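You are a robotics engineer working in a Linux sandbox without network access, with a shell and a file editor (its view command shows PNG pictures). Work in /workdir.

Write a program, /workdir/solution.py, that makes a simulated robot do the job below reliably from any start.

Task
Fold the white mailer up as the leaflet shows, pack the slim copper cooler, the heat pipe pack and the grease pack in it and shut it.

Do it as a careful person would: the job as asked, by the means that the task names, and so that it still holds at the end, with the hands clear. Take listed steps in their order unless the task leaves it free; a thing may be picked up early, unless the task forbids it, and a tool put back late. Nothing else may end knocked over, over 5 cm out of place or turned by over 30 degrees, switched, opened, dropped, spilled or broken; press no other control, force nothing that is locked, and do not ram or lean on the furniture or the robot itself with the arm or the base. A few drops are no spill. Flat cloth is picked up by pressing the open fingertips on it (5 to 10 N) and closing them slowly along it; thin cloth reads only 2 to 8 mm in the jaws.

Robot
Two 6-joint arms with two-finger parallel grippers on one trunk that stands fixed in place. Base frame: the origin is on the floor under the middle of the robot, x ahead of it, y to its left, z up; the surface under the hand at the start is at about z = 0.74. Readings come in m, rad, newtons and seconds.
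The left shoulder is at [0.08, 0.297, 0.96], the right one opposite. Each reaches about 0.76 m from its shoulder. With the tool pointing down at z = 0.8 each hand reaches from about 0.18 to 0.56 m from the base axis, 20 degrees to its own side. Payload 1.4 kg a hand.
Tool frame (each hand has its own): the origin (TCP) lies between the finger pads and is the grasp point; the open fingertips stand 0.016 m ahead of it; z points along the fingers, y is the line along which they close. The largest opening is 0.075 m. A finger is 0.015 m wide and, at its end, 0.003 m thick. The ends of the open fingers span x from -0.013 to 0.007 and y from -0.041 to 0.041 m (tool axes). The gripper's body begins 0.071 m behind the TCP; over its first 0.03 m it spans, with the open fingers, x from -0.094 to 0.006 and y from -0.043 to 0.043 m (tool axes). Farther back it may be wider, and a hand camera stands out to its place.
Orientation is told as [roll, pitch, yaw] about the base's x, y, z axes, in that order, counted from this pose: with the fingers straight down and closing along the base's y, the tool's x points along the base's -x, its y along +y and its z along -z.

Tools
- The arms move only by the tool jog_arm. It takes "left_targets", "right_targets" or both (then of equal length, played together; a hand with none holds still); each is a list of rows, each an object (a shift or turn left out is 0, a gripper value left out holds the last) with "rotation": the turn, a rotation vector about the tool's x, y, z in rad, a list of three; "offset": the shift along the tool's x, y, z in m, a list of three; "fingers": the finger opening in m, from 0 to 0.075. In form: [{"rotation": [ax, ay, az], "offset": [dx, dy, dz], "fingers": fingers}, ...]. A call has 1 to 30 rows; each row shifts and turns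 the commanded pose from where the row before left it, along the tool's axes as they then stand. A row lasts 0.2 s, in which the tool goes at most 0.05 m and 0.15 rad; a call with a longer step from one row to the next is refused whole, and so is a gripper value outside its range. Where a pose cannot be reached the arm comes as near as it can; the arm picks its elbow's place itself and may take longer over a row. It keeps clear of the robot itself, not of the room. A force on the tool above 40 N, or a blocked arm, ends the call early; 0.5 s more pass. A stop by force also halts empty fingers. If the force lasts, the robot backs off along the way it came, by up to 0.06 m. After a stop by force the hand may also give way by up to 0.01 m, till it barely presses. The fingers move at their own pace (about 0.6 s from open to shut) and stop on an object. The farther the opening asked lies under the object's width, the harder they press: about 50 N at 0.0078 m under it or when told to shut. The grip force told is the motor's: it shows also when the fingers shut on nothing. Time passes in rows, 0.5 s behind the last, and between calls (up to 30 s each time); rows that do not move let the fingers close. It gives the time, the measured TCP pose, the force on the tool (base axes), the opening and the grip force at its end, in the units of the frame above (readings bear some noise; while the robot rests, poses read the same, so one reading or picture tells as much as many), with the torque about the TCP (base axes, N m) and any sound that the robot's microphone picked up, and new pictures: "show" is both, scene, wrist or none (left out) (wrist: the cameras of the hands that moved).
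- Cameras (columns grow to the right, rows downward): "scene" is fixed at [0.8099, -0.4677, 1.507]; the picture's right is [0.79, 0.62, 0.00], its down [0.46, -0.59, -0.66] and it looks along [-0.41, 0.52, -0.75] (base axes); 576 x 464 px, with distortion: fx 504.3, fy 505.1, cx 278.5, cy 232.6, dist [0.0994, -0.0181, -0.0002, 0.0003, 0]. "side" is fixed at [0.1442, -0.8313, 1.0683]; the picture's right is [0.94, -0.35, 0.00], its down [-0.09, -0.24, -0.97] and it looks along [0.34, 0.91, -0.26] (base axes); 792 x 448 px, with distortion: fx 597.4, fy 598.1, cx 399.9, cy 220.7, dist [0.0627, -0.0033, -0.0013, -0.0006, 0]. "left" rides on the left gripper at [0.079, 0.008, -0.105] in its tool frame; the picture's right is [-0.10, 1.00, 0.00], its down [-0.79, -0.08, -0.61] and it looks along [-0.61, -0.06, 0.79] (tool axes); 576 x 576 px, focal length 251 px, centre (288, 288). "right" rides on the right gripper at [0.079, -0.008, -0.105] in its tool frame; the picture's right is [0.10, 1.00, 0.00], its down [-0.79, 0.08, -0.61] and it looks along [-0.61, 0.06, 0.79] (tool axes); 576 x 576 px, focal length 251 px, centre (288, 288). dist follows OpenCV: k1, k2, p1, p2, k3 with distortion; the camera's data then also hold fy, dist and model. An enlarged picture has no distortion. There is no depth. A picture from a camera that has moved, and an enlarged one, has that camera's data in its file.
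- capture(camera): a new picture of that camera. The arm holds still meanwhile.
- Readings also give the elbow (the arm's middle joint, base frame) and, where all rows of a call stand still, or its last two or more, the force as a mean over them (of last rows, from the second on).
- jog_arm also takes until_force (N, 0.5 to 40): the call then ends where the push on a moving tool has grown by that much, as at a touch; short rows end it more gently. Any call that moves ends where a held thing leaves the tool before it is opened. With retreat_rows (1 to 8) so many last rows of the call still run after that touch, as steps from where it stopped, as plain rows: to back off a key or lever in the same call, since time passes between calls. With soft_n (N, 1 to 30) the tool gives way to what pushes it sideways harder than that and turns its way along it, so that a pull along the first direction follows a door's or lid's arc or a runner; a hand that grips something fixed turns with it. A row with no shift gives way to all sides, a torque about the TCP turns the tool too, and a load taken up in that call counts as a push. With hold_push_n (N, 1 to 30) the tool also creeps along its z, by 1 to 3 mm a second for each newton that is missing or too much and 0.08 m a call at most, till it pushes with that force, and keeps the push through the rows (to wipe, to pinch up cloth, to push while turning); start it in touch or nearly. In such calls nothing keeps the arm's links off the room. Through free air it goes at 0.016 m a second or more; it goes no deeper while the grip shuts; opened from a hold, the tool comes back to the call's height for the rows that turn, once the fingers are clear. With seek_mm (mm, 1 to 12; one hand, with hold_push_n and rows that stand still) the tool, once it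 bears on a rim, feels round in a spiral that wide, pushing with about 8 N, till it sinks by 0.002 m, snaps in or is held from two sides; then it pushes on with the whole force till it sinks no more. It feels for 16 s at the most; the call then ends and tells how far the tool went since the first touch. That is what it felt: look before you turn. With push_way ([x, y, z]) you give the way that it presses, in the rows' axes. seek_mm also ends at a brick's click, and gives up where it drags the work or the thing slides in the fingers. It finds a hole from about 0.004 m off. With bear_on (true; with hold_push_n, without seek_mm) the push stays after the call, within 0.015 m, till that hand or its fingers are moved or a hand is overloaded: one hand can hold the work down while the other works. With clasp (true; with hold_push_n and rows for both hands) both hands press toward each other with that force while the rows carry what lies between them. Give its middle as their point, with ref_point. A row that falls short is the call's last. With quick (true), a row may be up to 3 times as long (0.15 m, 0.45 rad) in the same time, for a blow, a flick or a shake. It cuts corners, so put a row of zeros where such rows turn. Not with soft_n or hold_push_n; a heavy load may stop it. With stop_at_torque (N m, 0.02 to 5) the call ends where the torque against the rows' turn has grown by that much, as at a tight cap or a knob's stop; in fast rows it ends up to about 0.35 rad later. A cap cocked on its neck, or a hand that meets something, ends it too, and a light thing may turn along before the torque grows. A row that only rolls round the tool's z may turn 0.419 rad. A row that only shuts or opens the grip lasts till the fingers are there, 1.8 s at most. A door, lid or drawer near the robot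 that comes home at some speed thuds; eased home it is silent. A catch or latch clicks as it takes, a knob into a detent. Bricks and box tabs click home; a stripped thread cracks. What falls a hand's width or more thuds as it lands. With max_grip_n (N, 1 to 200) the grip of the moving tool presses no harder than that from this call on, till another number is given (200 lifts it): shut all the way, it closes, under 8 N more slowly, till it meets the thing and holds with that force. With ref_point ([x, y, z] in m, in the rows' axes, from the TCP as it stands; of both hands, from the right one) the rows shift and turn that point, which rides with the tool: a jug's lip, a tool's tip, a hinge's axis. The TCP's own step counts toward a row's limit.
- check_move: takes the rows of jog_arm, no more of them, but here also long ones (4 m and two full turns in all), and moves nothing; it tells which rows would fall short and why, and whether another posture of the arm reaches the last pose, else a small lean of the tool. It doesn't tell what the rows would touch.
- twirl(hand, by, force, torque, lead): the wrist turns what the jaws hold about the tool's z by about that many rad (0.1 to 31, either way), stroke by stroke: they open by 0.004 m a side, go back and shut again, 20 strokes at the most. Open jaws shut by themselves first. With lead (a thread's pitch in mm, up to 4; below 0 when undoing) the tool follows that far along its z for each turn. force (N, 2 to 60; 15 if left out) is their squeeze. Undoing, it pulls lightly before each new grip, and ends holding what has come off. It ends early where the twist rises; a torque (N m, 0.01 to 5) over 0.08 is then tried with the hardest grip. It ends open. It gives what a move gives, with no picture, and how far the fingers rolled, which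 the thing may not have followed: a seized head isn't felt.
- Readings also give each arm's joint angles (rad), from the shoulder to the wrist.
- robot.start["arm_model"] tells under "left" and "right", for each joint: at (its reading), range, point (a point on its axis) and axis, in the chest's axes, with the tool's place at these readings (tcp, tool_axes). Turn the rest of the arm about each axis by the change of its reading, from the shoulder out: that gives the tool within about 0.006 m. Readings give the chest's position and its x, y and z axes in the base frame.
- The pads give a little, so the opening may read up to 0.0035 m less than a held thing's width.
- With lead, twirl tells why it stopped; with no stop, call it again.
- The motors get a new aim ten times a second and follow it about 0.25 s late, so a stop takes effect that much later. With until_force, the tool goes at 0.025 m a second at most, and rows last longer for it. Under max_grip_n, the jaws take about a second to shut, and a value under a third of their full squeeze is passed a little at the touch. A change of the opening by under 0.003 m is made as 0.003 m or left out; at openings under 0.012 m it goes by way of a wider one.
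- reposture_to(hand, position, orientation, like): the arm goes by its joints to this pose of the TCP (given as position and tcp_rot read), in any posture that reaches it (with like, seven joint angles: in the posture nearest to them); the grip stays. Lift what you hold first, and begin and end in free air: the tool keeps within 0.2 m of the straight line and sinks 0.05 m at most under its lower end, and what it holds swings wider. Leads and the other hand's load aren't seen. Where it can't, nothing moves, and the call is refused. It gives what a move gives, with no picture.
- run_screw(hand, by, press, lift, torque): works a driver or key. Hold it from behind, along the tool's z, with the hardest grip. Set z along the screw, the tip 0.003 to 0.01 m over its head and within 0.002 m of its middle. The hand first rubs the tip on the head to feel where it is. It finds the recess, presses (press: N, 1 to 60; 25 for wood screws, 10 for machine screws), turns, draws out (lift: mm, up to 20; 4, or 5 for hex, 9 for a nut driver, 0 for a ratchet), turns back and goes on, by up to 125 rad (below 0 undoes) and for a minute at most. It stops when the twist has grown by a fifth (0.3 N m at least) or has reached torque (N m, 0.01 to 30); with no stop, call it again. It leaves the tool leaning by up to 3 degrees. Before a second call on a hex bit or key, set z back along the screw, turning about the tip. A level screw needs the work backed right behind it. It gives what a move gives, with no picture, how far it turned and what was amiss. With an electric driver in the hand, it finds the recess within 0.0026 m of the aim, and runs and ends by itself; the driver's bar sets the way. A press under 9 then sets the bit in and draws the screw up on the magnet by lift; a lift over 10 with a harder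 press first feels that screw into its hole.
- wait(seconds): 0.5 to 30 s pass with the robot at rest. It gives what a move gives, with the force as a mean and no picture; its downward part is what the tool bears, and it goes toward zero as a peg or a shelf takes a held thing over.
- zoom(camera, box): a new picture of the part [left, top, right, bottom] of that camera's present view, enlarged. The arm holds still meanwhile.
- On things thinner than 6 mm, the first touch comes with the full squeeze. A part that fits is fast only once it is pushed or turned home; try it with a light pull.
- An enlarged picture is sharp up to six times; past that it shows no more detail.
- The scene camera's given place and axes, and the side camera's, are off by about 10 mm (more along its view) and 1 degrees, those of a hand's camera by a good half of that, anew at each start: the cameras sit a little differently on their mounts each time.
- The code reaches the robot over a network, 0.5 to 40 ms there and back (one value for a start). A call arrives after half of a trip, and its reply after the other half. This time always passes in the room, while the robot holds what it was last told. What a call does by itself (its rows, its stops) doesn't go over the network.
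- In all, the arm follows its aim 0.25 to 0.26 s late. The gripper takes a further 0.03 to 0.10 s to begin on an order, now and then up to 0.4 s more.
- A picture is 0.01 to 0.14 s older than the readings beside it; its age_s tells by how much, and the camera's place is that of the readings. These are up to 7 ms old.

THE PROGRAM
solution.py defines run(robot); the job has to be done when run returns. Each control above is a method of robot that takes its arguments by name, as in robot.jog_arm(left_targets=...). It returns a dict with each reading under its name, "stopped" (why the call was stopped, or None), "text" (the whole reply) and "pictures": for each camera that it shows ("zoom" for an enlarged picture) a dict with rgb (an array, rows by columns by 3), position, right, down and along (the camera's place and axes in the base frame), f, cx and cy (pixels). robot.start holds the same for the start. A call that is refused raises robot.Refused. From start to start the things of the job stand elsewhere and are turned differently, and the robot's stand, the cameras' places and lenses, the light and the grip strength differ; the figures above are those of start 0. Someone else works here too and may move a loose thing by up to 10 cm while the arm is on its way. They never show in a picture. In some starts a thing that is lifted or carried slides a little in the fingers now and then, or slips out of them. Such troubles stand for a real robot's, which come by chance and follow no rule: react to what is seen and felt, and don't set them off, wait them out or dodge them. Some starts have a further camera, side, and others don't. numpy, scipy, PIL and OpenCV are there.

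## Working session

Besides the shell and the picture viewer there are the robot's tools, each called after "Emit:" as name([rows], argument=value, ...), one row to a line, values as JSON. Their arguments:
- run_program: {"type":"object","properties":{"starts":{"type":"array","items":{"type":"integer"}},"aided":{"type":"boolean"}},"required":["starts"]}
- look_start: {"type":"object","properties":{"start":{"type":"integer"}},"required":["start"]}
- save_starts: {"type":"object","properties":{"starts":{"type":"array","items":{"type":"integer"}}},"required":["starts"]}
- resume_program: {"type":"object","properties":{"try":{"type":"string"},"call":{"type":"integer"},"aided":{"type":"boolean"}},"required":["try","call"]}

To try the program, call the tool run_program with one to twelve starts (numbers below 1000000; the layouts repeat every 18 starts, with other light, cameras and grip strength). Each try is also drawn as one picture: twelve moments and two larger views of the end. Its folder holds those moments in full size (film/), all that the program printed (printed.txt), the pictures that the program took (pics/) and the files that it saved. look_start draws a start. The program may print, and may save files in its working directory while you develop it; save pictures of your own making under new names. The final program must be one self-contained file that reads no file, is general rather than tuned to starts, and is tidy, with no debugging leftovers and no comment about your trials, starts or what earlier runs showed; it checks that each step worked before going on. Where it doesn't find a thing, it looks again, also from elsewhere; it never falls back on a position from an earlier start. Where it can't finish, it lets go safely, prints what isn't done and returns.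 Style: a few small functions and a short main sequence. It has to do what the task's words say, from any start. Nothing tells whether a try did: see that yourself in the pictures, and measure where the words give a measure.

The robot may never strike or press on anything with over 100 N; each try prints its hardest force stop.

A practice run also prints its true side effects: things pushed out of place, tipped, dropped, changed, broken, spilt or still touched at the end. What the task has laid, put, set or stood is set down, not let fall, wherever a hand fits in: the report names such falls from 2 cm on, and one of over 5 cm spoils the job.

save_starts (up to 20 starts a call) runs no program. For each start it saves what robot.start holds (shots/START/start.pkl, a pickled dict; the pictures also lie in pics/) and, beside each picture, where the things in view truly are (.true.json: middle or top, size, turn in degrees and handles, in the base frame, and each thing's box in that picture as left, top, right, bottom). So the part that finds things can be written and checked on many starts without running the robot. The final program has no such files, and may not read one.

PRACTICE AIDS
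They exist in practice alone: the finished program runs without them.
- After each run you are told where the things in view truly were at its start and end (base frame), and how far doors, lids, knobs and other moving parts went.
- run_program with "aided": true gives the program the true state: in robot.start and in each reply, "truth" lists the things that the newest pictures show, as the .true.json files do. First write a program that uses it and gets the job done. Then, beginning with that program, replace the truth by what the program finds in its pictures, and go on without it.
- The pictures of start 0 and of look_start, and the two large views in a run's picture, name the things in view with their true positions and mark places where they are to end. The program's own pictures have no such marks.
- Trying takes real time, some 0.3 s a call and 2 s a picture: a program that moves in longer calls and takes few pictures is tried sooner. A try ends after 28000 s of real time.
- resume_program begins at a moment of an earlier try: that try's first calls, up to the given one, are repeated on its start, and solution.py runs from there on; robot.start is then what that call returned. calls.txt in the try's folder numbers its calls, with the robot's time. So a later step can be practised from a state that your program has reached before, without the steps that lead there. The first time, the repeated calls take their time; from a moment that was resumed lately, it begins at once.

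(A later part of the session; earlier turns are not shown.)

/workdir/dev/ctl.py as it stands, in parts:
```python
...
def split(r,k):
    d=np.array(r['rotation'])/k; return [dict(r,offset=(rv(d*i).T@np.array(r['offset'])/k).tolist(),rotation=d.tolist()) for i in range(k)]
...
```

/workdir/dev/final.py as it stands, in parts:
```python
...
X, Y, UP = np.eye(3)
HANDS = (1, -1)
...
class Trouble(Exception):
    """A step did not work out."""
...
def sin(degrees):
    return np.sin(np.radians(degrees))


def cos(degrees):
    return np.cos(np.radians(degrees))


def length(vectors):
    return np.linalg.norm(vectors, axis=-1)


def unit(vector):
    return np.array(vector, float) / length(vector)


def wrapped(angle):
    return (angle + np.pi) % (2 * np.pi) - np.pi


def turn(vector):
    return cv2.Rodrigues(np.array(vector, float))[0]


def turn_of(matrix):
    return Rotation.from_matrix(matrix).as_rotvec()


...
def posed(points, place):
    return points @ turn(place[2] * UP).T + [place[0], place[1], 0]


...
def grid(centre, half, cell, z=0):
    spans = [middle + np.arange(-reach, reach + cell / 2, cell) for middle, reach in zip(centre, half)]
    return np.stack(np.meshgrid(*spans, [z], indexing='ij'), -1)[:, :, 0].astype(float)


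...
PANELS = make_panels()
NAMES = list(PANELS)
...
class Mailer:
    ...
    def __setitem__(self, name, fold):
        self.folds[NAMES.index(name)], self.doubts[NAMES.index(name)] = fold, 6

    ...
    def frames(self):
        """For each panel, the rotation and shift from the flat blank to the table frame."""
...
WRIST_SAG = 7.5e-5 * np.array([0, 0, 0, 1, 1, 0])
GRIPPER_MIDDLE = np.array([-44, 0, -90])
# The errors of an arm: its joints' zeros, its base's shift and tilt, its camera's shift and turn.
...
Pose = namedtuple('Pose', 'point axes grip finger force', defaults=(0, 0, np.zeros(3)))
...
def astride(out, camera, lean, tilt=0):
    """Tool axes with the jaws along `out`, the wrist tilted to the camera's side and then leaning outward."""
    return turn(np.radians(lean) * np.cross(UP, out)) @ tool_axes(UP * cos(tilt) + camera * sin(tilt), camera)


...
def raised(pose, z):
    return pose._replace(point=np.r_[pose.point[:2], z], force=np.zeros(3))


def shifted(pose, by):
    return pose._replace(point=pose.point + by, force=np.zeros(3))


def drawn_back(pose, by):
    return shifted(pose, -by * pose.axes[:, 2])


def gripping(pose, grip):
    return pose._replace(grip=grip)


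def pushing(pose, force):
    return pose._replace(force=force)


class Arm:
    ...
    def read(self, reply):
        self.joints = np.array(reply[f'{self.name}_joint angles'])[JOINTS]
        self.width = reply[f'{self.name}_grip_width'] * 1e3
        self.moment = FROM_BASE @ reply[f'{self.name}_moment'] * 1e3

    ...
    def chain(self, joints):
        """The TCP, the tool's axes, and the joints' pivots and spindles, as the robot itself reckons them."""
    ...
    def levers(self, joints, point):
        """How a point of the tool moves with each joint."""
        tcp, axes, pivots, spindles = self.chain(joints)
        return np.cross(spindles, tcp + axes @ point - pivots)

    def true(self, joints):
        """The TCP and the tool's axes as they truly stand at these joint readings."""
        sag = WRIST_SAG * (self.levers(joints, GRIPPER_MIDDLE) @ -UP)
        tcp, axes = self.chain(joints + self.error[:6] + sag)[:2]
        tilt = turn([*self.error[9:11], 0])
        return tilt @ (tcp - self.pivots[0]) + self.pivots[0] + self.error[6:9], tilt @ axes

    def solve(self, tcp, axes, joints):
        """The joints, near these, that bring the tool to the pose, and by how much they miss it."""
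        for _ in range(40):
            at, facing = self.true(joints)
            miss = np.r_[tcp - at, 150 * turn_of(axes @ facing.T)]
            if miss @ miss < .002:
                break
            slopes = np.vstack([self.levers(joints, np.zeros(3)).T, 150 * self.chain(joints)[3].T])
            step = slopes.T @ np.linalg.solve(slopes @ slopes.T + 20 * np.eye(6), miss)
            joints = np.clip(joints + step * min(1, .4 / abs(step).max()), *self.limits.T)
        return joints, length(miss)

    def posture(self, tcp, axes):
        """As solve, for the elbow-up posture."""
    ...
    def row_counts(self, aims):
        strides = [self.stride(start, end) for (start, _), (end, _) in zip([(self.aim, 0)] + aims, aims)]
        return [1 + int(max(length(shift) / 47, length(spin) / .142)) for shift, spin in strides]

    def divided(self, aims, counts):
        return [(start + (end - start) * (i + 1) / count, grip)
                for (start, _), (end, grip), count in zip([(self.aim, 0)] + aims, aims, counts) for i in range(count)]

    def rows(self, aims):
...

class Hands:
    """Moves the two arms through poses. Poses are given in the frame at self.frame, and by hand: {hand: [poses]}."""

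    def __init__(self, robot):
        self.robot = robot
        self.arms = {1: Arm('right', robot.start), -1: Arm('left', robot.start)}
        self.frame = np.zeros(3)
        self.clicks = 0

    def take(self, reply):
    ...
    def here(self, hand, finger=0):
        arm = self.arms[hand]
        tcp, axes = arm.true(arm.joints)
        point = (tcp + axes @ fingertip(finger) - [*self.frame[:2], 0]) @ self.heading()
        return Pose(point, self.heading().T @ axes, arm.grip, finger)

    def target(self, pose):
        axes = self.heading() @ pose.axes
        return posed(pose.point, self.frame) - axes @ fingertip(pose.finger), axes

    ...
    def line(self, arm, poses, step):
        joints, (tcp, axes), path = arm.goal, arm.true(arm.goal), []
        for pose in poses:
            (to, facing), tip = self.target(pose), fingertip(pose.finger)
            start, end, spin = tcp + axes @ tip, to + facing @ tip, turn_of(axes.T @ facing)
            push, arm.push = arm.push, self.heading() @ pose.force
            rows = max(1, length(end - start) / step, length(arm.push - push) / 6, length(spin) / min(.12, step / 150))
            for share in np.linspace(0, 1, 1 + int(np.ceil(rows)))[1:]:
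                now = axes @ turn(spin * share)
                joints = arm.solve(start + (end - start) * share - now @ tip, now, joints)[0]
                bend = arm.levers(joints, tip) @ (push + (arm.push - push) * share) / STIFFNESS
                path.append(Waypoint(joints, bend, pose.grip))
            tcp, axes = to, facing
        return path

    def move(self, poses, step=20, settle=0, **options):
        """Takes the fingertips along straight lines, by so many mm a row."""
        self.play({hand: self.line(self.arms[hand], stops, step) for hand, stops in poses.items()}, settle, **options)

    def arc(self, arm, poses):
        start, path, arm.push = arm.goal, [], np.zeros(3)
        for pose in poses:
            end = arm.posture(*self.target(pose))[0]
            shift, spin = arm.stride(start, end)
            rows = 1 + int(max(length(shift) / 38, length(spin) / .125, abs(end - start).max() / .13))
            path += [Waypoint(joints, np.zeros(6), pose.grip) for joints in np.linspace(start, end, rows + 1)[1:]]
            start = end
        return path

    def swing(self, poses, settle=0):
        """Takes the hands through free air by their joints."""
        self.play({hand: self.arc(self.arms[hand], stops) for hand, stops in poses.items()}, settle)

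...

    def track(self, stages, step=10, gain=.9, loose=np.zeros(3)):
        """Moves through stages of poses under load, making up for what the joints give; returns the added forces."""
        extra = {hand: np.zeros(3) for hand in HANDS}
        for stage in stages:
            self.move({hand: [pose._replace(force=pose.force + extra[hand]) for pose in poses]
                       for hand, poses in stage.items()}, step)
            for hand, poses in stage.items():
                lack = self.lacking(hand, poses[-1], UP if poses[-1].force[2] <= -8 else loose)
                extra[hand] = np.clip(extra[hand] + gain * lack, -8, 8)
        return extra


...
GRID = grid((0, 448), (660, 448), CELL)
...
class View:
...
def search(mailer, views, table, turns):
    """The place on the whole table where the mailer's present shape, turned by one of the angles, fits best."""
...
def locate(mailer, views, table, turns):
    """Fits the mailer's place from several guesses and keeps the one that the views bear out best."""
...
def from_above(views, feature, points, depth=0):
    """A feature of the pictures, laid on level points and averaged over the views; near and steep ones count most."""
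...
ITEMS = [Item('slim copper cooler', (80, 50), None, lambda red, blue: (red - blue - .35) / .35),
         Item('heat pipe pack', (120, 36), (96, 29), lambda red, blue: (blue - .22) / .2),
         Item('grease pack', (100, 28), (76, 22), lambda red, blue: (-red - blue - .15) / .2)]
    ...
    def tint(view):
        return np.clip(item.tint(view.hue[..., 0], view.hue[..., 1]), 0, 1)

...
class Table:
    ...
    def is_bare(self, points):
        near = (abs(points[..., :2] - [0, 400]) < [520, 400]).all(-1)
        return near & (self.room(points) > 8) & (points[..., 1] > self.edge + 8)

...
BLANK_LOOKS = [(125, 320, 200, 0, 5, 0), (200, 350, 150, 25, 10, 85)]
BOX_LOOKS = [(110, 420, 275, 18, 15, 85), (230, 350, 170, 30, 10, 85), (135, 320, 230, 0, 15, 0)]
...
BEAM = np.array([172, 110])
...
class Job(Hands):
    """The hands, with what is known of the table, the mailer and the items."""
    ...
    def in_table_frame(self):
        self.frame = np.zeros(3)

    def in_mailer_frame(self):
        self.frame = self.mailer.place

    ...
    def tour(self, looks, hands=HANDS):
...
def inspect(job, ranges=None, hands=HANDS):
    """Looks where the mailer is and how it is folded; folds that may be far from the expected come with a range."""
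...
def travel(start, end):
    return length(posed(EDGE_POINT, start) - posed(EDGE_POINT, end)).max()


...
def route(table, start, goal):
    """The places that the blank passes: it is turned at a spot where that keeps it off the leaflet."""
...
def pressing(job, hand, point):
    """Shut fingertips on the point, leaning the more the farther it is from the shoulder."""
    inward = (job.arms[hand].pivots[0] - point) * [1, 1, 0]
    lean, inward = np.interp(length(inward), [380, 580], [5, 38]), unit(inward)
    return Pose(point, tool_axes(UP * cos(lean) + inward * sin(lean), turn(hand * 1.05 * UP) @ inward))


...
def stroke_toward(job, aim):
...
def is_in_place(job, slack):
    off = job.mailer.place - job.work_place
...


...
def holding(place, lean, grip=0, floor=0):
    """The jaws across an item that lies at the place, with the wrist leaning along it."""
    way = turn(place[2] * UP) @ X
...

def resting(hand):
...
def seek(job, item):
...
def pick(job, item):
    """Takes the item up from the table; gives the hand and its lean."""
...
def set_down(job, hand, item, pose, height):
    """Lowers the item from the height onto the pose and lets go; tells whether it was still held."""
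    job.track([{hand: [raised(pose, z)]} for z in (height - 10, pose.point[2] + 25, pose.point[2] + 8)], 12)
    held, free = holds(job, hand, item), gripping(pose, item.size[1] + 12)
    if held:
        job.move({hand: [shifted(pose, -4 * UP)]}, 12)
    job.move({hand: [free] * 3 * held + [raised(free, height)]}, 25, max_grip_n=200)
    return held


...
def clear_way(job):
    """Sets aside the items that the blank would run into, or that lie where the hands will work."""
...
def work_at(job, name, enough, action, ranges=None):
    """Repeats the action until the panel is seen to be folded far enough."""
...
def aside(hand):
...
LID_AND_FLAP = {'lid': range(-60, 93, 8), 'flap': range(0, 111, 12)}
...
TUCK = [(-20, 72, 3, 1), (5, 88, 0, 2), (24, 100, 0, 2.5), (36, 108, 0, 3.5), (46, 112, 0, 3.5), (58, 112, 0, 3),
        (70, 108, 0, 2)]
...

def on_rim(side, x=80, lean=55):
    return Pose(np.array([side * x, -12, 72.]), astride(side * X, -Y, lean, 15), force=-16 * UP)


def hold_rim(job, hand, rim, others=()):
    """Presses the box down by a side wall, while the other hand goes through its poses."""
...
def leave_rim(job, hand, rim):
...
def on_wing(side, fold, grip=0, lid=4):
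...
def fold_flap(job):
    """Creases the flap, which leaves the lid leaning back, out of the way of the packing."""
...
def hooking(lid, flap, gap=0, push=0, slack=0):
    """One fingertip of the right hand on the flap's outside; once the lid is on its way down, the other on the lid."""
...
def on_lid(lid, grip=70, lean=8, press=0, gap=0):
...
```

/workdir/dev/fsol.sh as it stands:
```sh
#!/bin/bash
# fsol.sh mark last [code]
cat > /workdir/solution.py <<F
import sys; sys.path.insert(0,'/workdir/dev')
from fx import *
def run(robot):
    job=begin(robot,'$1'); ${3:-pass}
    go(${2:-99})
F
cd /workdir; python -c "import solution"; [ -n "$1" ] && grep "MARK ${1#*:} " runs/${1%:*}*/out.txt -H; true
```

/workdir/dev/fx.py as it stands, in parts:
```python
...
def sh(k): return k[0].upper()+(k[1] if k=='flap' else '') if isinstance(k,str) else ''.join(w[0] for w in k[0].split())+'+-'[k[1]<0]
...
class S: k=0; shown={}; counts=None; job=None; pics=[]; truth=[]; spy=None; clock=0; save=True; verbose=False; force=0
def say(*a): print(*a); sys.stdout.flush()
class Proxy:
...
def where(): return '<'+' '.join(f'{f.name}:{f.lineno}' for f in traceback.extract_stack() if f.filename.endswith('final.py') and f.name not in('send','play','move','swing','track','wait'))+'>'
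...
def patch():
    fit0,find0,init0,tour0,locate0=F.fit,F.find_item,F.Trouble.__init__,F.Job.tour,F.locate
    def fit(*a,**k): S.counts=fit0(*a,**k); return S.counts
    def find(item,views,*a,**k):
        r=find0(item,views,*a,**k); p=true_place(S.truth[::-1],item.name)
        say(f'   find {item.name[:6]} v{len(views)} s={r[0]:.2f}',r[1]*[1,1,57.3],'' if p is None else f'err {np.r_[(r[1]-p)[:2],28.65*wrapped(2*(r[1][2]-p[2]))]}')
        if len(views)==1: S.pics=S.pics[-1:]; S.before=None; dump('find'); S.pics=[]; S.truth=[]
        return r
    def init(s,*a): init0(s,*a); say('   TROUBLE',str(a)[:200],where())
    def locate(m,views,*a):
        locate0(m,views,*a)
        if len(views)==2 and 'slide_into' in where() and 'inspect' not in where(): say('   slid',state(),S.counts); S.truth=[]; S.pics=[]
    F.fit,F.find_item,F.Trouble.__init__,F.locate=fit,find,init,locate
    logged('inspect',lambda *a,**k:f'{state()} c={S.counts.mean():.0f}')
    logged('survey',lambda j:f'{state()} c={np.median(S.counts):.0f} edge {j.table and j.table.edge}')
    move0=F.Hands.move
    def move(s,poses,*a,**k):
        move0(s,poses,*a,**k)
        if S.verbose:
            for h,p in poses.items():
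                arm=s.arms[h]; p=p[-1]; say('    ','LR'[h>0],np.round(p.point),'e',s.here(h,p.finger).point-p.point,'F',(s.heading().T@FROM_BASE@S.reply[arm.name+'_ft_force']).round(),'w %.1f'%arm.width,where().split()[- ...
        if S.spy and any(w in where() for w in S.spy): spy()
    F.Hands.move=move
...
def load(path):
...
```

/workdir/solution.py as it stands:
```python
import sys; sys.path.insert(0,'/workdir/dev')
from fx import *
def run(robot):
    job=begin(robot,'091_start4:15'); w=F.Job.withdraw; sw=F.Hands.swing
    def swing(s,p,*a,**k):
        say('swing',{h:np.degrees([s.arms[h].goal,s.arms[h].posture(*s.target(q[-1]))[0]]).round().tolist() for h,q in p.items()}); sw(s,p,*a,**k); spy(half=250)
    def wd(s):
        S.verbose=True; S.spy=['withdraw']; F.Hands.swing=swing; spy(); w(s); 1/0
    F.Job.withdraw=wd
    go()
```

View /workdir/pics/m.png

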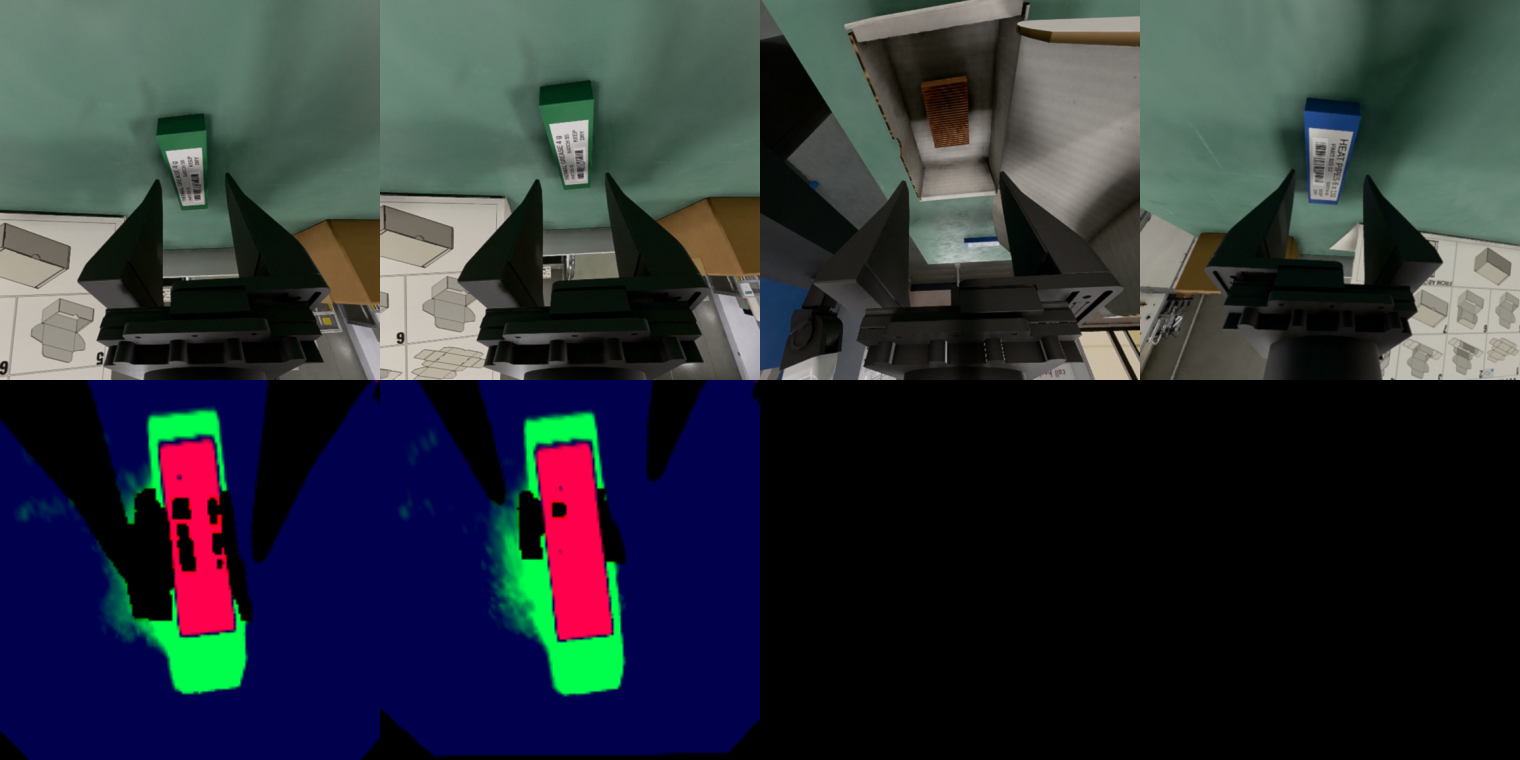

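```bash
cd /workdir/dev; cat > ffk.py <<'E'
"""dry run: an ideal robot that follows its rows; no pictures"""
from fx import *
import sys
from scipy.spatial import cKDTree
st=pickle.load(open('/workdir/shots/4/start.pkl','rb'))
class R: start=st; Refused=KeyError
def gpoints(g):
    t=[0,10,22,39,51,58,70]; xm=[-5,-11,-20,-40,-60,-80,-98]; th=[2.5,5,8,12,16,18,20]; P=[]; lab=[]
    for k in(1,-1):
        for d in np.arange(0,80,4.):
            x0=np.interp(d,t,xm); T=np.interp(d,t,th)
            for x in np.linspace(x0,7,int((7-x0)/4)+2):
                for y in(0,T*np.interp(x,[x0,max(x0+1,-10)],[.4,1])): P.append((x,k*(g/2+y),16-d)); lab.append('f%+d t%d'%(k,d))
    W=max(43,g/2+22)
    for x in np.linspace(-94,6,21):
        for y in np.linspace(-W,W,21):
            for d in(80 if abs(y)>43 else 87,100): P.append((x,y,16-d)); lab.append('rail')
    for a in range(0,360,12):
        for d in range(100,211,8): P.append((-44+29*cos(a),29*sin(a),16-d)); lab.append('cyl')
        for d in range(210,250,8): P.append((-44+42*cos(a),42*sin(a),16-d)); lab.append('wrist')
    for x in np.linspace(70,100,6):
        for y in np.linspace(-18,18,6):
            for d in(108,124,140): P.append((x,y,16-d)); lab.append('cam')
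    for x in range(-15,80,5): P.append((x,0,-125)); lab.append('stalk')
    return np.array(P),lab
from functools import lru_cache
gpoints=lru_cache(None)(gpoints)
def pdist(P,poly):
    A=np.array(poly,float); B=np.roll(A,-1,0); d=B-A; v=P[:,None,:2]-A
    t=np.clip((v*d).sum(2)/(d*d).sum(1),0,1); e=np.linalg.norm(v-t[...,None]*d,axis=2).min(1)
    c=((A[:,1]>P[:,1:2])!=(B[:,1]>P[:,1:2]))&(P[:,:1]<A[:,0]+d[:,0]*(P[:,1:2]-A[:,1])/np.where(d[:,1]==0,1e-9,d[:,1]))
    return np.hypot(np.where(c.sum(1)%2,0,e),P[:,2]-1.5)-1.5
def cloud(a,q,grip):
    p,Q=a.true(q); G,lab=gpoints(round(grip)); W=[G@Q.T+p]
    p0,_,P,A=a.chain(q); P=P+p-p0; c=P[4]+A[4]*((P[5]-P[4])@A[4]); u=A[4]*np.sign(A[4]@(P[3]-P[2])); v=np.cross(u,Q[:,2])
    H=[c+t*u+r*(v*cos(k)+Q[:,2]*sin(k)) for t in range(0,105,16) for k in range(0,360,30) for r in([33] if t<90 else [10,22,33])]
    d=unit(P[3]-P[2]); v=unit(np.cross(d,UP)); w=np.cross(d,v)
    Fo=[P[3]-t*d+36*(v*cos(k)+w*sin(k)) for t in range(-30,200,24) for k in range(0,360,30)]
    return np.vstack(W+[H,Fo]),lab+['motor']*len(H)+['arm']*len(Fo)
def clearance(j,h,q,grip,panels):
    W,lab=cloud(j.arms[h],q,grip); out={}
    for n,Q,t in zip(NAMES,*j.mailer.frames()):
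        if n in panels: d=pdist((W-t)@Q,PANELS[n].outline); i=d.argmin(); out[sh(n)]=(round(d[i]),lab[i])
    d=length(np.maximum(W[:,1:]-BEAM,0)); out['BEAM']=(round(d.min()),lab[d.argmin()])
    o=j.arms[-h]; d=cKDTree(cloud(o,o.goal,o.grip)[0]).query(W)[0]; out['ARM']=(round(d.min()),lab[d.argmin()])
    return out
class Fake(Job):
    t=0; bad={}; check=None; held=0
    def send(s,aims,**o):
        c=np.max([s.arms[h].row_counts(x) for h,x in aims.items()],0); s.t+=.7+.2*c.sum()
        for h,x in aims.items():
            a=s.arms[h]; a.rows(a.divided(x,c)); a.aim,a.grip=x[-1]; a.joints=a.goal; a.width=max(a.grip,2.2)+(20 if 'prise' in where() else 0)
        s.clicks+=1; return True
    def wait(s,t): s.t+=t
    def look(s,hands): s.t+=.5; return []
    def play(s,paths,settle,**o):
        if s.check:
            for h,p in paths.items():
                best={}
                for w in p[::-1][::2]:
                    for k,v in clearance(s,h,w.joints,max(w.grip,s.held),s.check).items(): best[k]=min(best.get(k,(999,)),v)
                best={k:v for k,v in best.items() if v[0]<(25 if k=='ARM' else 12)}
                if best: print('   ','LR'[h>0],where().split()[-1],best)
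        Job.play(s,paths,settle,**o)
    def note(s,arm,pose,e):
        if e>1: k=arm.name[0]+where().split()[-1][:-1]; s.bad[k]=max(s.bad.get(k,0),round(e))
    def line(s,arm,poses,step):
        out=[]
        for pose in poses:
            g=arm.goal; arm.goal=out[-1].joints if out else g; out+=Job.line(s,arm,[pose],step); arm.goal=g; s.note(arm,pose,miss(s,arm,out[-1].joints,pose))
        return out
    def arc(s,arm,poses):
        for pose in poses: s.note(arm,pose,arm.posture(*s.target(pose))[1])
        return Job.arc(s,arm,poses)
def miss(s,arm,q,pose):
    (p,Q),(t,T)=arm.true(q),s.target(pose); return length(np.r_[p-t,150*turn_of(Q@T.T)])
class T(Table):
    def __init__(s): s.edge=200; s.free=np.full(GRID.shape[:2],200.)
def make(x=0,y=364,a=0):
    j=Fake(R); S.job=j; j.bad={}; j.table=T(); j.work_place=np.array([x,y,np.radians(a)]); j.mailer.place[:]=j.work_place
    j.items={it:np.array([x,y,1.]) for it,(x,y) in zip(ITEMS,((300,350),(-380,480),(400,500)))}
    j.table.working_place=lambda:j.work_place; return j
F.REACH_SLACK=1e9
F.survey=lambda job:None; F.locate=lambda *a:None; F.inspect=lambda job,ranges=None,hands=HANDS:job.tour(BOX_LOOKS if job.mailer['outer',-1]>60 else BLANK_LOOKS,hands)
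F.holds=lambda *a:True; F.find_item=lambda item,*a:(1,S.job.items[item]); F.seek=lambda job,item:job.items.__setitem__(item,np.array([350,430,1.])); F.is_packed=lambda *a:True
if __name__=='__main__':
    for p in sys.argv[1:]:
        j=make(*eval(p))
        for name,f,*a in F.STEPS: f(j,*a)
        print(p,round(j.t),j.bad); sys.stdout.flush()
E
(python ffk.py 0,340,0 0,364,0 0,385,0 0,410,0 0,340,8 0,340,-8 & python ffk.py 20,350,0 -20,350,0 0,410,8 0,410,-8 0,370,15 0,370,-15; wait)
```

```text
20,350,0 771 {}
0,340,0 772 {}
-20,350,0 771 {}
0,364,0 770 {}
0,385,0 770 {}
0,410,8 775 {'rprise:1175': 11, 'rprise:1179': 11, 'rhold_rim:1416': 77, 'laction:1438': 3, 'laction:1440': 3}
0,410,0 772 {}
0,410,-8 774 {'raction:1438': 4, 'raction:1440': 4, 'lhold_rim:1416': 5, 'laction:1466': 4}
0,340,8 776 {'laction:1438': 14, 'laction:1440': 14}
0,370,15 780 {'rhold_rim:1416': 77, 'laction:1438': 24, 'laction:1440': 24}
0,340,-8 775 {'raction:1438': 14, 'raction:1440': 14}
0,370,-15 777 {'raction:1438': 24, 'raction:1440': 24, 'lhold_rim:1416': 14}
```

```bash
cd /workdir/dev; sed -n '1436,1441p' final.py; cat > t2.py <<'E'
from ffk import *
j0,*_=pickle.load(open('../runs/091_start3/mark_11.pkl','rb')); j=make(); j.arms=j0.arms; j.mailer=j0.mailer; j.in_mailer_frame()
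print(np.degrees(j.arms[-1].limits).T, np.degrees(j.arms[-1].error[:6]), j.mailer['lid'],j.mailer['flap'])
pl=Fake.play
def play(s,paths,*a,**k):
    for h,p in paths.items(): print('LR'[h>0],where().split()[-1],len(p),np.degrees(p[-1].joints).round())
    pl(s,paths,*a,**k)
Fake.play=play
F.fold_flap(j); print(j.bad)
E
python t2.py
```

```text
        job.move({side: [start]}, 12)
        pinch(job, side, start)
        job.move({side: [on_wing(side, now) for now in np.linspace(fold, 150, 16)]}, 14)
        job.wait(4)
        job.move({side: [on_wing(side, now) for now in np.linspace(150, 90, 7)]}, 20)
        job.move({side: [free, free, drawn_back(free, 50)]}, 25)
[[-145.  -85.    5.  -81.    7. -114.]
 [ 170.  115.  172.   81.  173.  114.]] [-0.1  0.5  0.  -0.1  0.2  1. ] -1.7835122325835946 -3.535894837984173
R hold_rim:1416> 12 [ 10.  28. 127.  -8.  42.  32.]
R hold_rim:1417> 6 [ 10.  32. 127. -12.  42.  32.]
L action:1466> 22 [ 23.  60.   6.  81.  60. -63.]
L action:1467> 10 [ 26. 115.   5.  81.  60. -61.]
L pinch:1274> 63 [ 26. 115.   5.  81.  59. -63.]
L bend:1460> 293 [ 27. 115.   5.  81.  73. -66.]
L bend:1460> 81 [ 26. 115.   5.  81.  68. -65.]
L action:1472> 70 [ 14. 115.   5.  81.  63. -79.]
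R leave_rim:1421> 7 [  1.  19. 127.  11.  38.  19.]
L rise:798> 11 [ 14. 115.   5.  81.  63. -80.]
R tour:805> 14 [ 29.  16.  76.  67.  82. -53.]
L tour:805> 14 [ 29.  15.  77.  66.  82. -53.]
R tour:805> 7 [  4.  -3. 121.  49.  62. -75.]
L tour:805> 7 [  4.  -4. 122.  48.  61. -76.]
R tour:805> 15 [32.  4. 98. 66. 98. 31.]
L tour:805> 15 [33.  4. 98. 65. 97. 31.]
{'laction:1466': 53, 'laction:1467': 424, 'lpinch:1274': 423, 'lbend:1460': 440, 'laction:1472': 451, 'lrise:798': 304}
```

```bash
cd /workdir/dev; python - <<'E'
s=open('final.py').read()
def rep(a,b,n=1):
    global s
    assert s.count(a)>=1,a
    assert n==0 or s.count(a)==n,(s.count(a),a)
    s=s.replace(a,b)
rep('''            slopes = np.vstack([self.levers(joints, np.zeros(3)).T, 150 * self.chain(joints)[3].T])
            step = slopes.T @ np.linalg.solve(slopes @ slopes.T + 20 * np.eye(6), miss)
''','''            slopes = np.vstack([self.levers(joints, np.zeros(3)).T, 150 * self.chain(joints)[3].T])
            slopes[:, joints == np.where(miss @ slopes > 0, self.limits[:, 1], self.limits[:, 0])] = 0
            step = slopes.T @ np.linalg.solve(slopes @ slopes.T + (20 + miss @ miss / 2) * np.eye(6), miss)
''')
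rep('''                joints = arm.solve(start + (end - start) * share - now @ tip, now, joints)[0]
''','''                joints = reached(*arm.solve(start + (end - start) * share - now @ tip, now, joints))
''')
rep('''            end = arm.posture(*self.target(pose))[0]
''','''            end = reached(*arm.posture(*self.target(pose)))
''')
rep('''class Hands:
''','''def reached(joints, miss):
    if miss > REACH_SLACK:
        raise Trouble('a pose is out of reach')
    return joints


class Hands:
''')
rep('''GRIPPER_MIDDLE =''','''REACH_SLACK = 20
GRIPPER_MIDDLE =''')
open('final.py','w').write(s)
E
cat > ed.py <<'E'
class Ed:
    def __enter__(e): e.s=open('/workdir/dev/final.py').read(); return e
    def __call__(e,a,b,n=1):
        assert e.s.count(a)>=1,('missing',a[:80])
        assert n==0 or e.s.count(a)==n,(e.s.count(a),a[:80])
        e.s=e.s.replace(a,b)
    def fn(e,name,new):
        """replace a top-level function/class"""
        import re
        m=re.search(r'^(def|class) '+name+r'\b.*?(?=^\S|\Z)',e.s,re.S|re.M); assert m,name
        e.s=e.s[:m.start()]+(new.strip('\n')+'\n\n\n' if new.strip() else '')+e.s[m.end():]
    def __exit__(e,t,*a):
        if t is None:
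            e.s=e.s.rstrip('\n')+'\n'; open('/workdir/dev/final.py','w').write(e.s); compile(e.s,'final','exec')
            for i,l in enumerate(e.s.split('\n')):
                if len(l)>120: print('LONG',i+1,l)
E
python t2.py | head -9; time (python ffk.py 0,328,0 0,364,0 0,425,0 0,335,8 & python ffk.py 0,335,-8 0,420,8 0,420,-8 0,370,15; wait)
```

```text
[[-145.  -85.    5.  -81.    7. -114.]
 [ 170.  115.  172.   81.  173.  114.]] [-0.1  0.5  0.  -0.1  0.2  1. ] -1.7835122325835946 -3.535894837984173
R hold_rim:1424> 12 [ 10.  28. 127.  -8.  42.  32.]
R hold_rim:1425> 6 [ 10.  32. 127. -12.  42.  32.]
L action:1474> 18 [ 23.  42.  43.  81.  60. -60.]
L action:1475> 4 [ 26.  48.  40.  81.  60. -59.]
L pinch:1282> 3 [ 26.  48.  40.  81.  60. -59.]
L bend:1468> 20 [ 27.  39.  82.  23.  73. -65.]
L bend:1468> 4 [ 26.  40.  64.  50.  69. -63.]
0,328,0 772 {}
0,335,-8 775 {'raction:1446': 11, 'raction:1448': 11}
0,364,0 769 {}
0,420,8 775 {'rprise:1183': 6, 'rprise:1187': 7, 'rhold_rim:1424': 15, 'laction:1446': 2, 'laction:1448': 2}
0,425,0 772 {'rprise:1183': 3, 'rprise:1187': 4, 'rhold_rim:1424': 3}
0,420,-8 774 {'lraise_back_wall:1301': 3, 'raction:1446': 2, 'raction:1448': 2, 'lhold_rim:1424': 4, 'laction:1474': 3}
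0,335,8 776 {'laction:1446': 11, 'laction:1448': 11}
0,370,15 779 {'rhold_rim:1424': 15, 'laction:1446': 19, 'laction:1448': 19}
real	0m20.725s
user	0m40.164s
sys	0m0.150s
```

```bash
cd /workdir/dev; python - <<'E'
from ed import Ed
with Ed() as e:
    e("way * cos(30) - X * sin(30), -X - way","way * cos(38) - X * sin(38), -X - way")
    e.fn('stroke','''
def stroke(job, tracks, press):
    """Presses each hand on the first point of its track and draws what lies under it along the track."""
    paths = {hand: [pressing(job, hand, point) for point in track] for hand, track in tracks.items()}
    job.swing({hand: [raised(path[0], 70)] for hand, path in paths.items()})
    job.move({hand: [shifted(path[0], 7 * UP)] for hand, path in paths.items()}, settle=1)
    job.move({hand: [path[0], pushing(path[0], -press * UP)] for hand, path in paths.items()}, 8)
    draw = {hand: [pushing(b, press * (unit(b.point - a.point + 1e-6) / 2 - UP)) for a, b in zip(path, path[1:])]
            for hand, path in paths.items()}
    job.track([draw] + [{hand: path[-1:] for hand, path in draw.items()}] * 2, 8, loose=UP)
    ends = {hand: shifted(path[-1], (job.here(hand).point - path[-1].point) * (X + Y)) for hand, path in paths.items()}
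    job.move({hand: [pushing(end, -press * UP), end, raised(end, 60)] for hand, end in ends.items()}, 15)
''')
    e("share = min(reach, travel(now, aim) + min(8, travel(now, aim) / 2)) / travel(now, aim)","share = min(reach, travel(now, aim) + 2) / travel(now, aim)")
    e.fn('slide_into_place','''
def slide_into_place(job):
    """Slides the blank, stroke by stroke, to the working place."""
    job.in_table_frame()
    slack = np.array([12, 4, 2.])
    for _ in range(24):
        if is_in_place(job, slack):
            return
        slack += np.array([2, 1, .5]) * (travel(job.mailer.place, job.work_place) < 25)
        clear_way(job)
        *by_way_of, goal = route(job.table, job.mailer.place, job.work_place)[1:]
        stroke_toward(job, next((place for place in by_way_of if travel(job.mailer.place, place) > 25), goal))
        locate(job.mailer, job.tour(WIDE_LOOKS[:1]), job.table, ALL_ROUND)
    raise Trouble('the mailer would not slide into place')
''')
    e('''    off = job.items[item] - expected
    return score >= .25 and length(off[:2]) < 5 and abs(wrapped(2 * off[2])) < .2
''','''    along, across, twist = (job.items[item] - expected) @ turn(expected[2] * UP)
    return score >= .25 and abs(along) < 15 and abs(across) < 5 and abs(wrapped(2 * twist)) < .2
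''')
    e('''        if fit(mailer, views, (14, 9, 6, 4, 3), folds=True).mean() > 40:
            return
''','''        if fit(mailer, views, (14, 9, 6, 4, 3), folds=True).mean() > 50:
            return views
''')
    e.fn('is_packed','''
def is_packed(job, item, floor):
    """Whether enough of the item's colour is seen in the box."""
    inside = posed(grid((0, 0), (76, 46), 2, floor + ITEM_HEIGHT), job.mailer.place)
    return 4 * from_above(inspect(job)[:2], lambda view: tinted(item, view), inside).sum() > 400
''')
    e('''    def tint(view):
        return np.clip(item.tint(view.hue[..., 0], view.hue[..., 1]), 0, 1)

''','''    tint = partial(tinted, item)
''')
    e('''def item_maps(''','''def tinted(item, view):
    return np.clip(item.tint(view.hue[..., 0], view.hue[..., 1]), 0, 1)


def item_maps(''')
    e("from itertools import product","from functools import partial\nfrom itertools import product")
    e.fn('pack','''
def pack(job, item):
    """Lays the item in the box, on those that came before it."""
    floor = CARD + ITEM_HEIGHT * ITEMS.index(item)
    for _ in range(4):
        hand, lean = pick(job, item)
        job.in_mailer_frame()
        inside = holding(np.array([0, -8, np.pi * (hand < 0)]), lean, floor=floor)
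        beside = inside._replace(point=np.array([hand * 220, -22, 125]))
        over = beside._replace(point=np.array([0, -18, 110]))
        job.swing({hand: [beside]})
        job.move({hand: [over]}, 30)
        set_down(job, hand, item, inside, 110)
        job.move({hand: [over] * 2 + [beside]}, 30)
        if is_packed(job, item, floor):
            return
        seek(job, item)
    raise Trouble(f'the {item.name} did not get into the box')
''')
    e('''        poses = {hand: gripping(self.here(hand), min(75, self.arms[hand].width + 20)) for hand in HANDS}
''','''        poses = {hand: gripping(self.here(hand), min(75, arm.width + 20) * (arm.width > 1))
                 for hand, arm in self.arms.items()}
''')
    e("np.linspace(fold, 150, 16)","np.linspace(fold, 158, 16)")
    e("np.linspace(150, 90, 7)","np.linspace(158, 92, 7)")
    e("on_wing(side, 90, 30)","on_wing(side, 92, 30)")
    e("job.mailer[name], job.mailer['lid'] = 86, 4","job.mailer[name], job.mailer['lid'], job.mailer['flap'] = 90, 2, -6")
E
cat > t3.py <<'E'
from ffk import *
for lean in(12,20,27):
  j=make(); m=j.mailer
  for n in NAMES[1:]: m[n]=90
  m['lid'],m['flap']=-32,56; m['wing',1]=m['wing',-1]=87; j.in_mailer_frame()
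  for it in ITEMS[:2]:
    print(lean,it.name); j.check=None; j.swing({1:[resting(1)],-1:[resting(-1)]}); F.pick=lambda *a:(1,lean); j.held=0
    mv=Fake.move
    j.held=it.size[1]; j.check=[n for n in NAMES if n!='base']; 
    F.pack(j,it)
E
python t3.py
```

```text
12 slim copper cooler
    R set_down:1073> {'F': (9, 'f+1 t44'), 'Fl': (10, 'motor'), 'w-': (7, 'rail')}
    R set_down:1073> {'F': (5, 'f+1 t56'), 'Fl': (8, 'motor'), 'w-': (6, 'rail')}
    R set_down:1076> {'F': (2, 'f+1 t68'), 'Fl': (10, 'motor'), 'w-': (4, 'motor')}
    R set_down:1077> {'F': (-1, 'f+1 t56'), 'Fl': (9, 'motor'), 'w-': (4, 'f-1 t72')}
12 heat pipe pack
    R set_down:1073> {'w-': (9, 'rail')}
    R set_down:1073> {'Fl': (11, 'motor'), 'w-': (8, 'rail')}
    R set_down:1076> {'Fl': (6, 'motor'), 'w-': (8, 'rail')}
    R set_down:1077> {'F': (7, 'f+1 t52'), 'Fl': (7, 'motor'), 'w-': (6, 'rail')}
20 slim copper cooler
    R set_down:1073> {'F': (9, 'f+1 t44'), 'Fl': (9, 'motor')}
    R set_down:1073> {'F': (4, 'f+1 t60'), 'Fl': (5, 'motor')}
    R set_down:1076> {'F': (2, 'f+1 t72'), 'Fl': (9, 'motor')}
    R set_down:1077> {'F': (-1, 'f+1 t56'), 'Fl': (8, 'motor')}
20 heat pipe pack
    R set_down:1073> {'Fl': (8, 'motor')}
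    R set_down:1076> {'Fl': (6, 'motor')}
    R set_down:1077> {'F': (7, 'f+1 t52'), 'Fl': (9, 'motor')}
27 slim copper cooler
    R set_down:1073> {'F': (8, 'f+1 t48'), 'Fl': (9, 'motor')}
    R set_down:1073> {'F': (3, 'f+1 t64'), 'Fl': (5, 'motor')}
    R set_down:1076> {'F': (2, 'f+1 t72'), 'Fl': (9, 'motor')}
    R set_down:1077> {'F': (-1, 'f+1 t56'), 'Fl': (7, 'motor')}
27 heat pipe pack
    R set_down:1073> {'Fl': (8, 'motor')}
    R set_down:1076> {'F': (11, 'f+1 t60'), 'Fl': (6, 'motor')}
    R set_down:1077> {'F': (6, 'f+1 t56'), 'Fl': (9, 'motor')}
```

```bash
cd /workdir/dev; python - <<'E'
from ed import Ed
with Ed() as e:
    e("np.array([0, -8, np.pi * (hand < 0)])","np.array([0, item.size[1] / 3 - 20, np.pi * (hand < 0)])")
    e("gripping(pose, item.size[1] + 12)","gripping(pose, item.size[1] + 10)")
    e('''    def track(self, stages, step=10, gain=.9, loose=np.zeros(3)):''','''    def track(self, stages, step=10, gain=.9, loose=np.zeros(3), most_lag=np.inf):''')
    e('''            for hand, poses in stage.items():
                lack =''','''            for hand, poses in stage.items():
                if length(self.here(hand, poses[-1].finger).point - poses[-1].point) > most_lag:
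                    raise Trouble('the hand is held up')
                lack =''')
    e("if fit(mailer, views, (14, 9, 6, 4, 3), folds=True).mean() > 50:","if fit(mailer, views, (14, 9, 6, 4, 3), folds=True).mean() > 50 and job.table.is_bare(mailer.place):")
    e.fn('shut','''
def tuck_in(job):
    """Brings the lid down with the flap bent in behind the front wall."""
    lid, flap, rim = job.mailer['lid'], job.mailer['flap'], on_rim(-1, 88.5, 40, 8)
    start = hooking(lid, flap, 24, 0, 20 * (lid > 0))
    hold_rim(job, -1, rim, [shifted(drawn_back(start, 45), [120, -30, 20]), drawn_back(start, 45)])
    job.move({1: [start]}, 12, settle=1)
    stops = [(lid, flap, 10, 0)] + [stop for stop in TUCK if stop[0] > min(lid + 4, 40)]
    poses = [hooking(*stand) for a, b in zip(stops, stops[1:]) for stand in np.linspace(a, b, 4)[1:]]
    poses += [on_lid(72, poses[-1].grip + 12, 22, 4), on_lid(75, 70, 14, 4), on_lid(82, press=4)]
    job.track([{1: [pose]} for pose in poses], gain=.8, loose=X, most_lag=18)
    leave_rim(job, -1, rim)


def shut(job):
    def action():
        if job.mailer['lid'] < 70:
            tuck_in(job)
        else:
            job.swing({1: [on_lid(90, gap=60)], -1: [aside(-1)]})
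        job.move({1: [on_lid(92, press=9)]}, 6)
        job.wait(8)
        job.move({1: [on_lid(90, gap=height) for height in (0, 30, 150)]}, 15)
        job.mailer['lid'], job.mailer['flap'] = 90, 90

    work_at(job, 'lid', 82, action, LID_AND_FLAP)
''')
    e('''def on_rim(side, x=80, lean=55):
    return Pose(np.array([side * x, -12, 72.]), astride(side * X, -Y, lean, 15), force=-16 * UP)''','''def on_rim(side, x=80, lean=55, tilt=15):
    return Pose(np.array([side * x, -12, 72.]), astride(side * X, -Y, lean, tilt), force=-16 * UP)''')
s=open('fx.py').read()
s=s.replace("    move0=F.Hands.move\n","""    fa0=F.is_packed
    def packed(job,item,floor):
        f=F.from_above
        def g(*a): r=f(*a); say('   tint area',round(4*r.sum())); return r
        F.from_above=g
        try: return fa0(job,item,floor)
        finally: F.from_above=f
    F.is_packed=packed
    move0=F.Hands.move
""")
open('fx.py','w').write(s)
E
cat > su.py <<'E'
import sys,glob,re
for d in sorted(sum([glob.glob(f'/workdir/runs/{p}*') for p in sys.argv[1:]],[])):
    L=open(d+'/out.txt').read().split('\n'); out=[]; n=0; seg=[]; cs=[]; sl=0; ar=[]
    usual={1:2,2:2,5:2}
    for l in L:
        l=re.sub(r'\s+',' ',l).replace('[ ','[').replace(' ]',']').replace('; the commanded pose is now the measured one','').strip()
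        if 'slid' in l: sl+=1
        if 'tint area' in l: ar.append(l.split()[-1])
        if re.search('TROUBLE|FAILED|DONE',l) or 'STOP' in l and 'left the tool' in l or 'SOUND' in l and 'click, click' not in l: out.append('  '+(l if len(l)<200 else l[:110]+'..'+l[-80:]))
        if ' inspect ' in l:
            seg.append(l); cs.append(int(l.split('c=')[-1])); last=l
            bad=[m for m in re.findall(r'(\S+)=(-?\d+)/(-?\d+)',l) if abs(int(m[1])-int(m[2]))>7 and m[0][0] not in 'it']
            if bad: out.append(f'  {l[:4]} off {bad}')
        if l.startswith('find'): seg.append(l)
        if 'MARK' in l:
            k=int(l.split()[2]); Fo=int(l.split(' F ')[1].split()[0]); ins=[x for x in seg if 'inspect' in x]; fi=[x for x in seg if 'find' in x]
            if k and (len(ins)>(2 if k in(1,2,5,9) else 1) or len(fi)>2): out+=['    '+x[:130] for x in seg]
            if Fo>27: out.append(f'  mark {k} F {Fo}')
            if k==0: out.append(f'  strokes {sl} finds {len(fi)} t {l.split(" t ")[1].split()[0]} '+[re.sub(r"\s+"," ",x) for x in L if 'survey' in x][-1][18:])
            seg=[]; T=l.split(' t ')[1].split()[0]
    A={}
    for l in L:
        if 'MARK 15' in l: break
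        A.update({m[0]:m[1] for m in re.findall(r'(w[+-]|L|Fl)=(-?\d+)/',l)})
    print(d.split('/')[-1],'t',T if 'T' in dir() else '','cmin',min(cs or [0]),'tint',*ar,A); print('\n'.join(out+['    '+x[:130] for x in seg])); 
    if cs: print('  last',last[:110])
E
python ffk.py 0,364,0; ./fsol.sh "" 99
```

```text
0,364,0 759 {'raction:1454': 3, 'raction:1456': 3, 'laction:1454': 3, 'laction:1456': 3}
```

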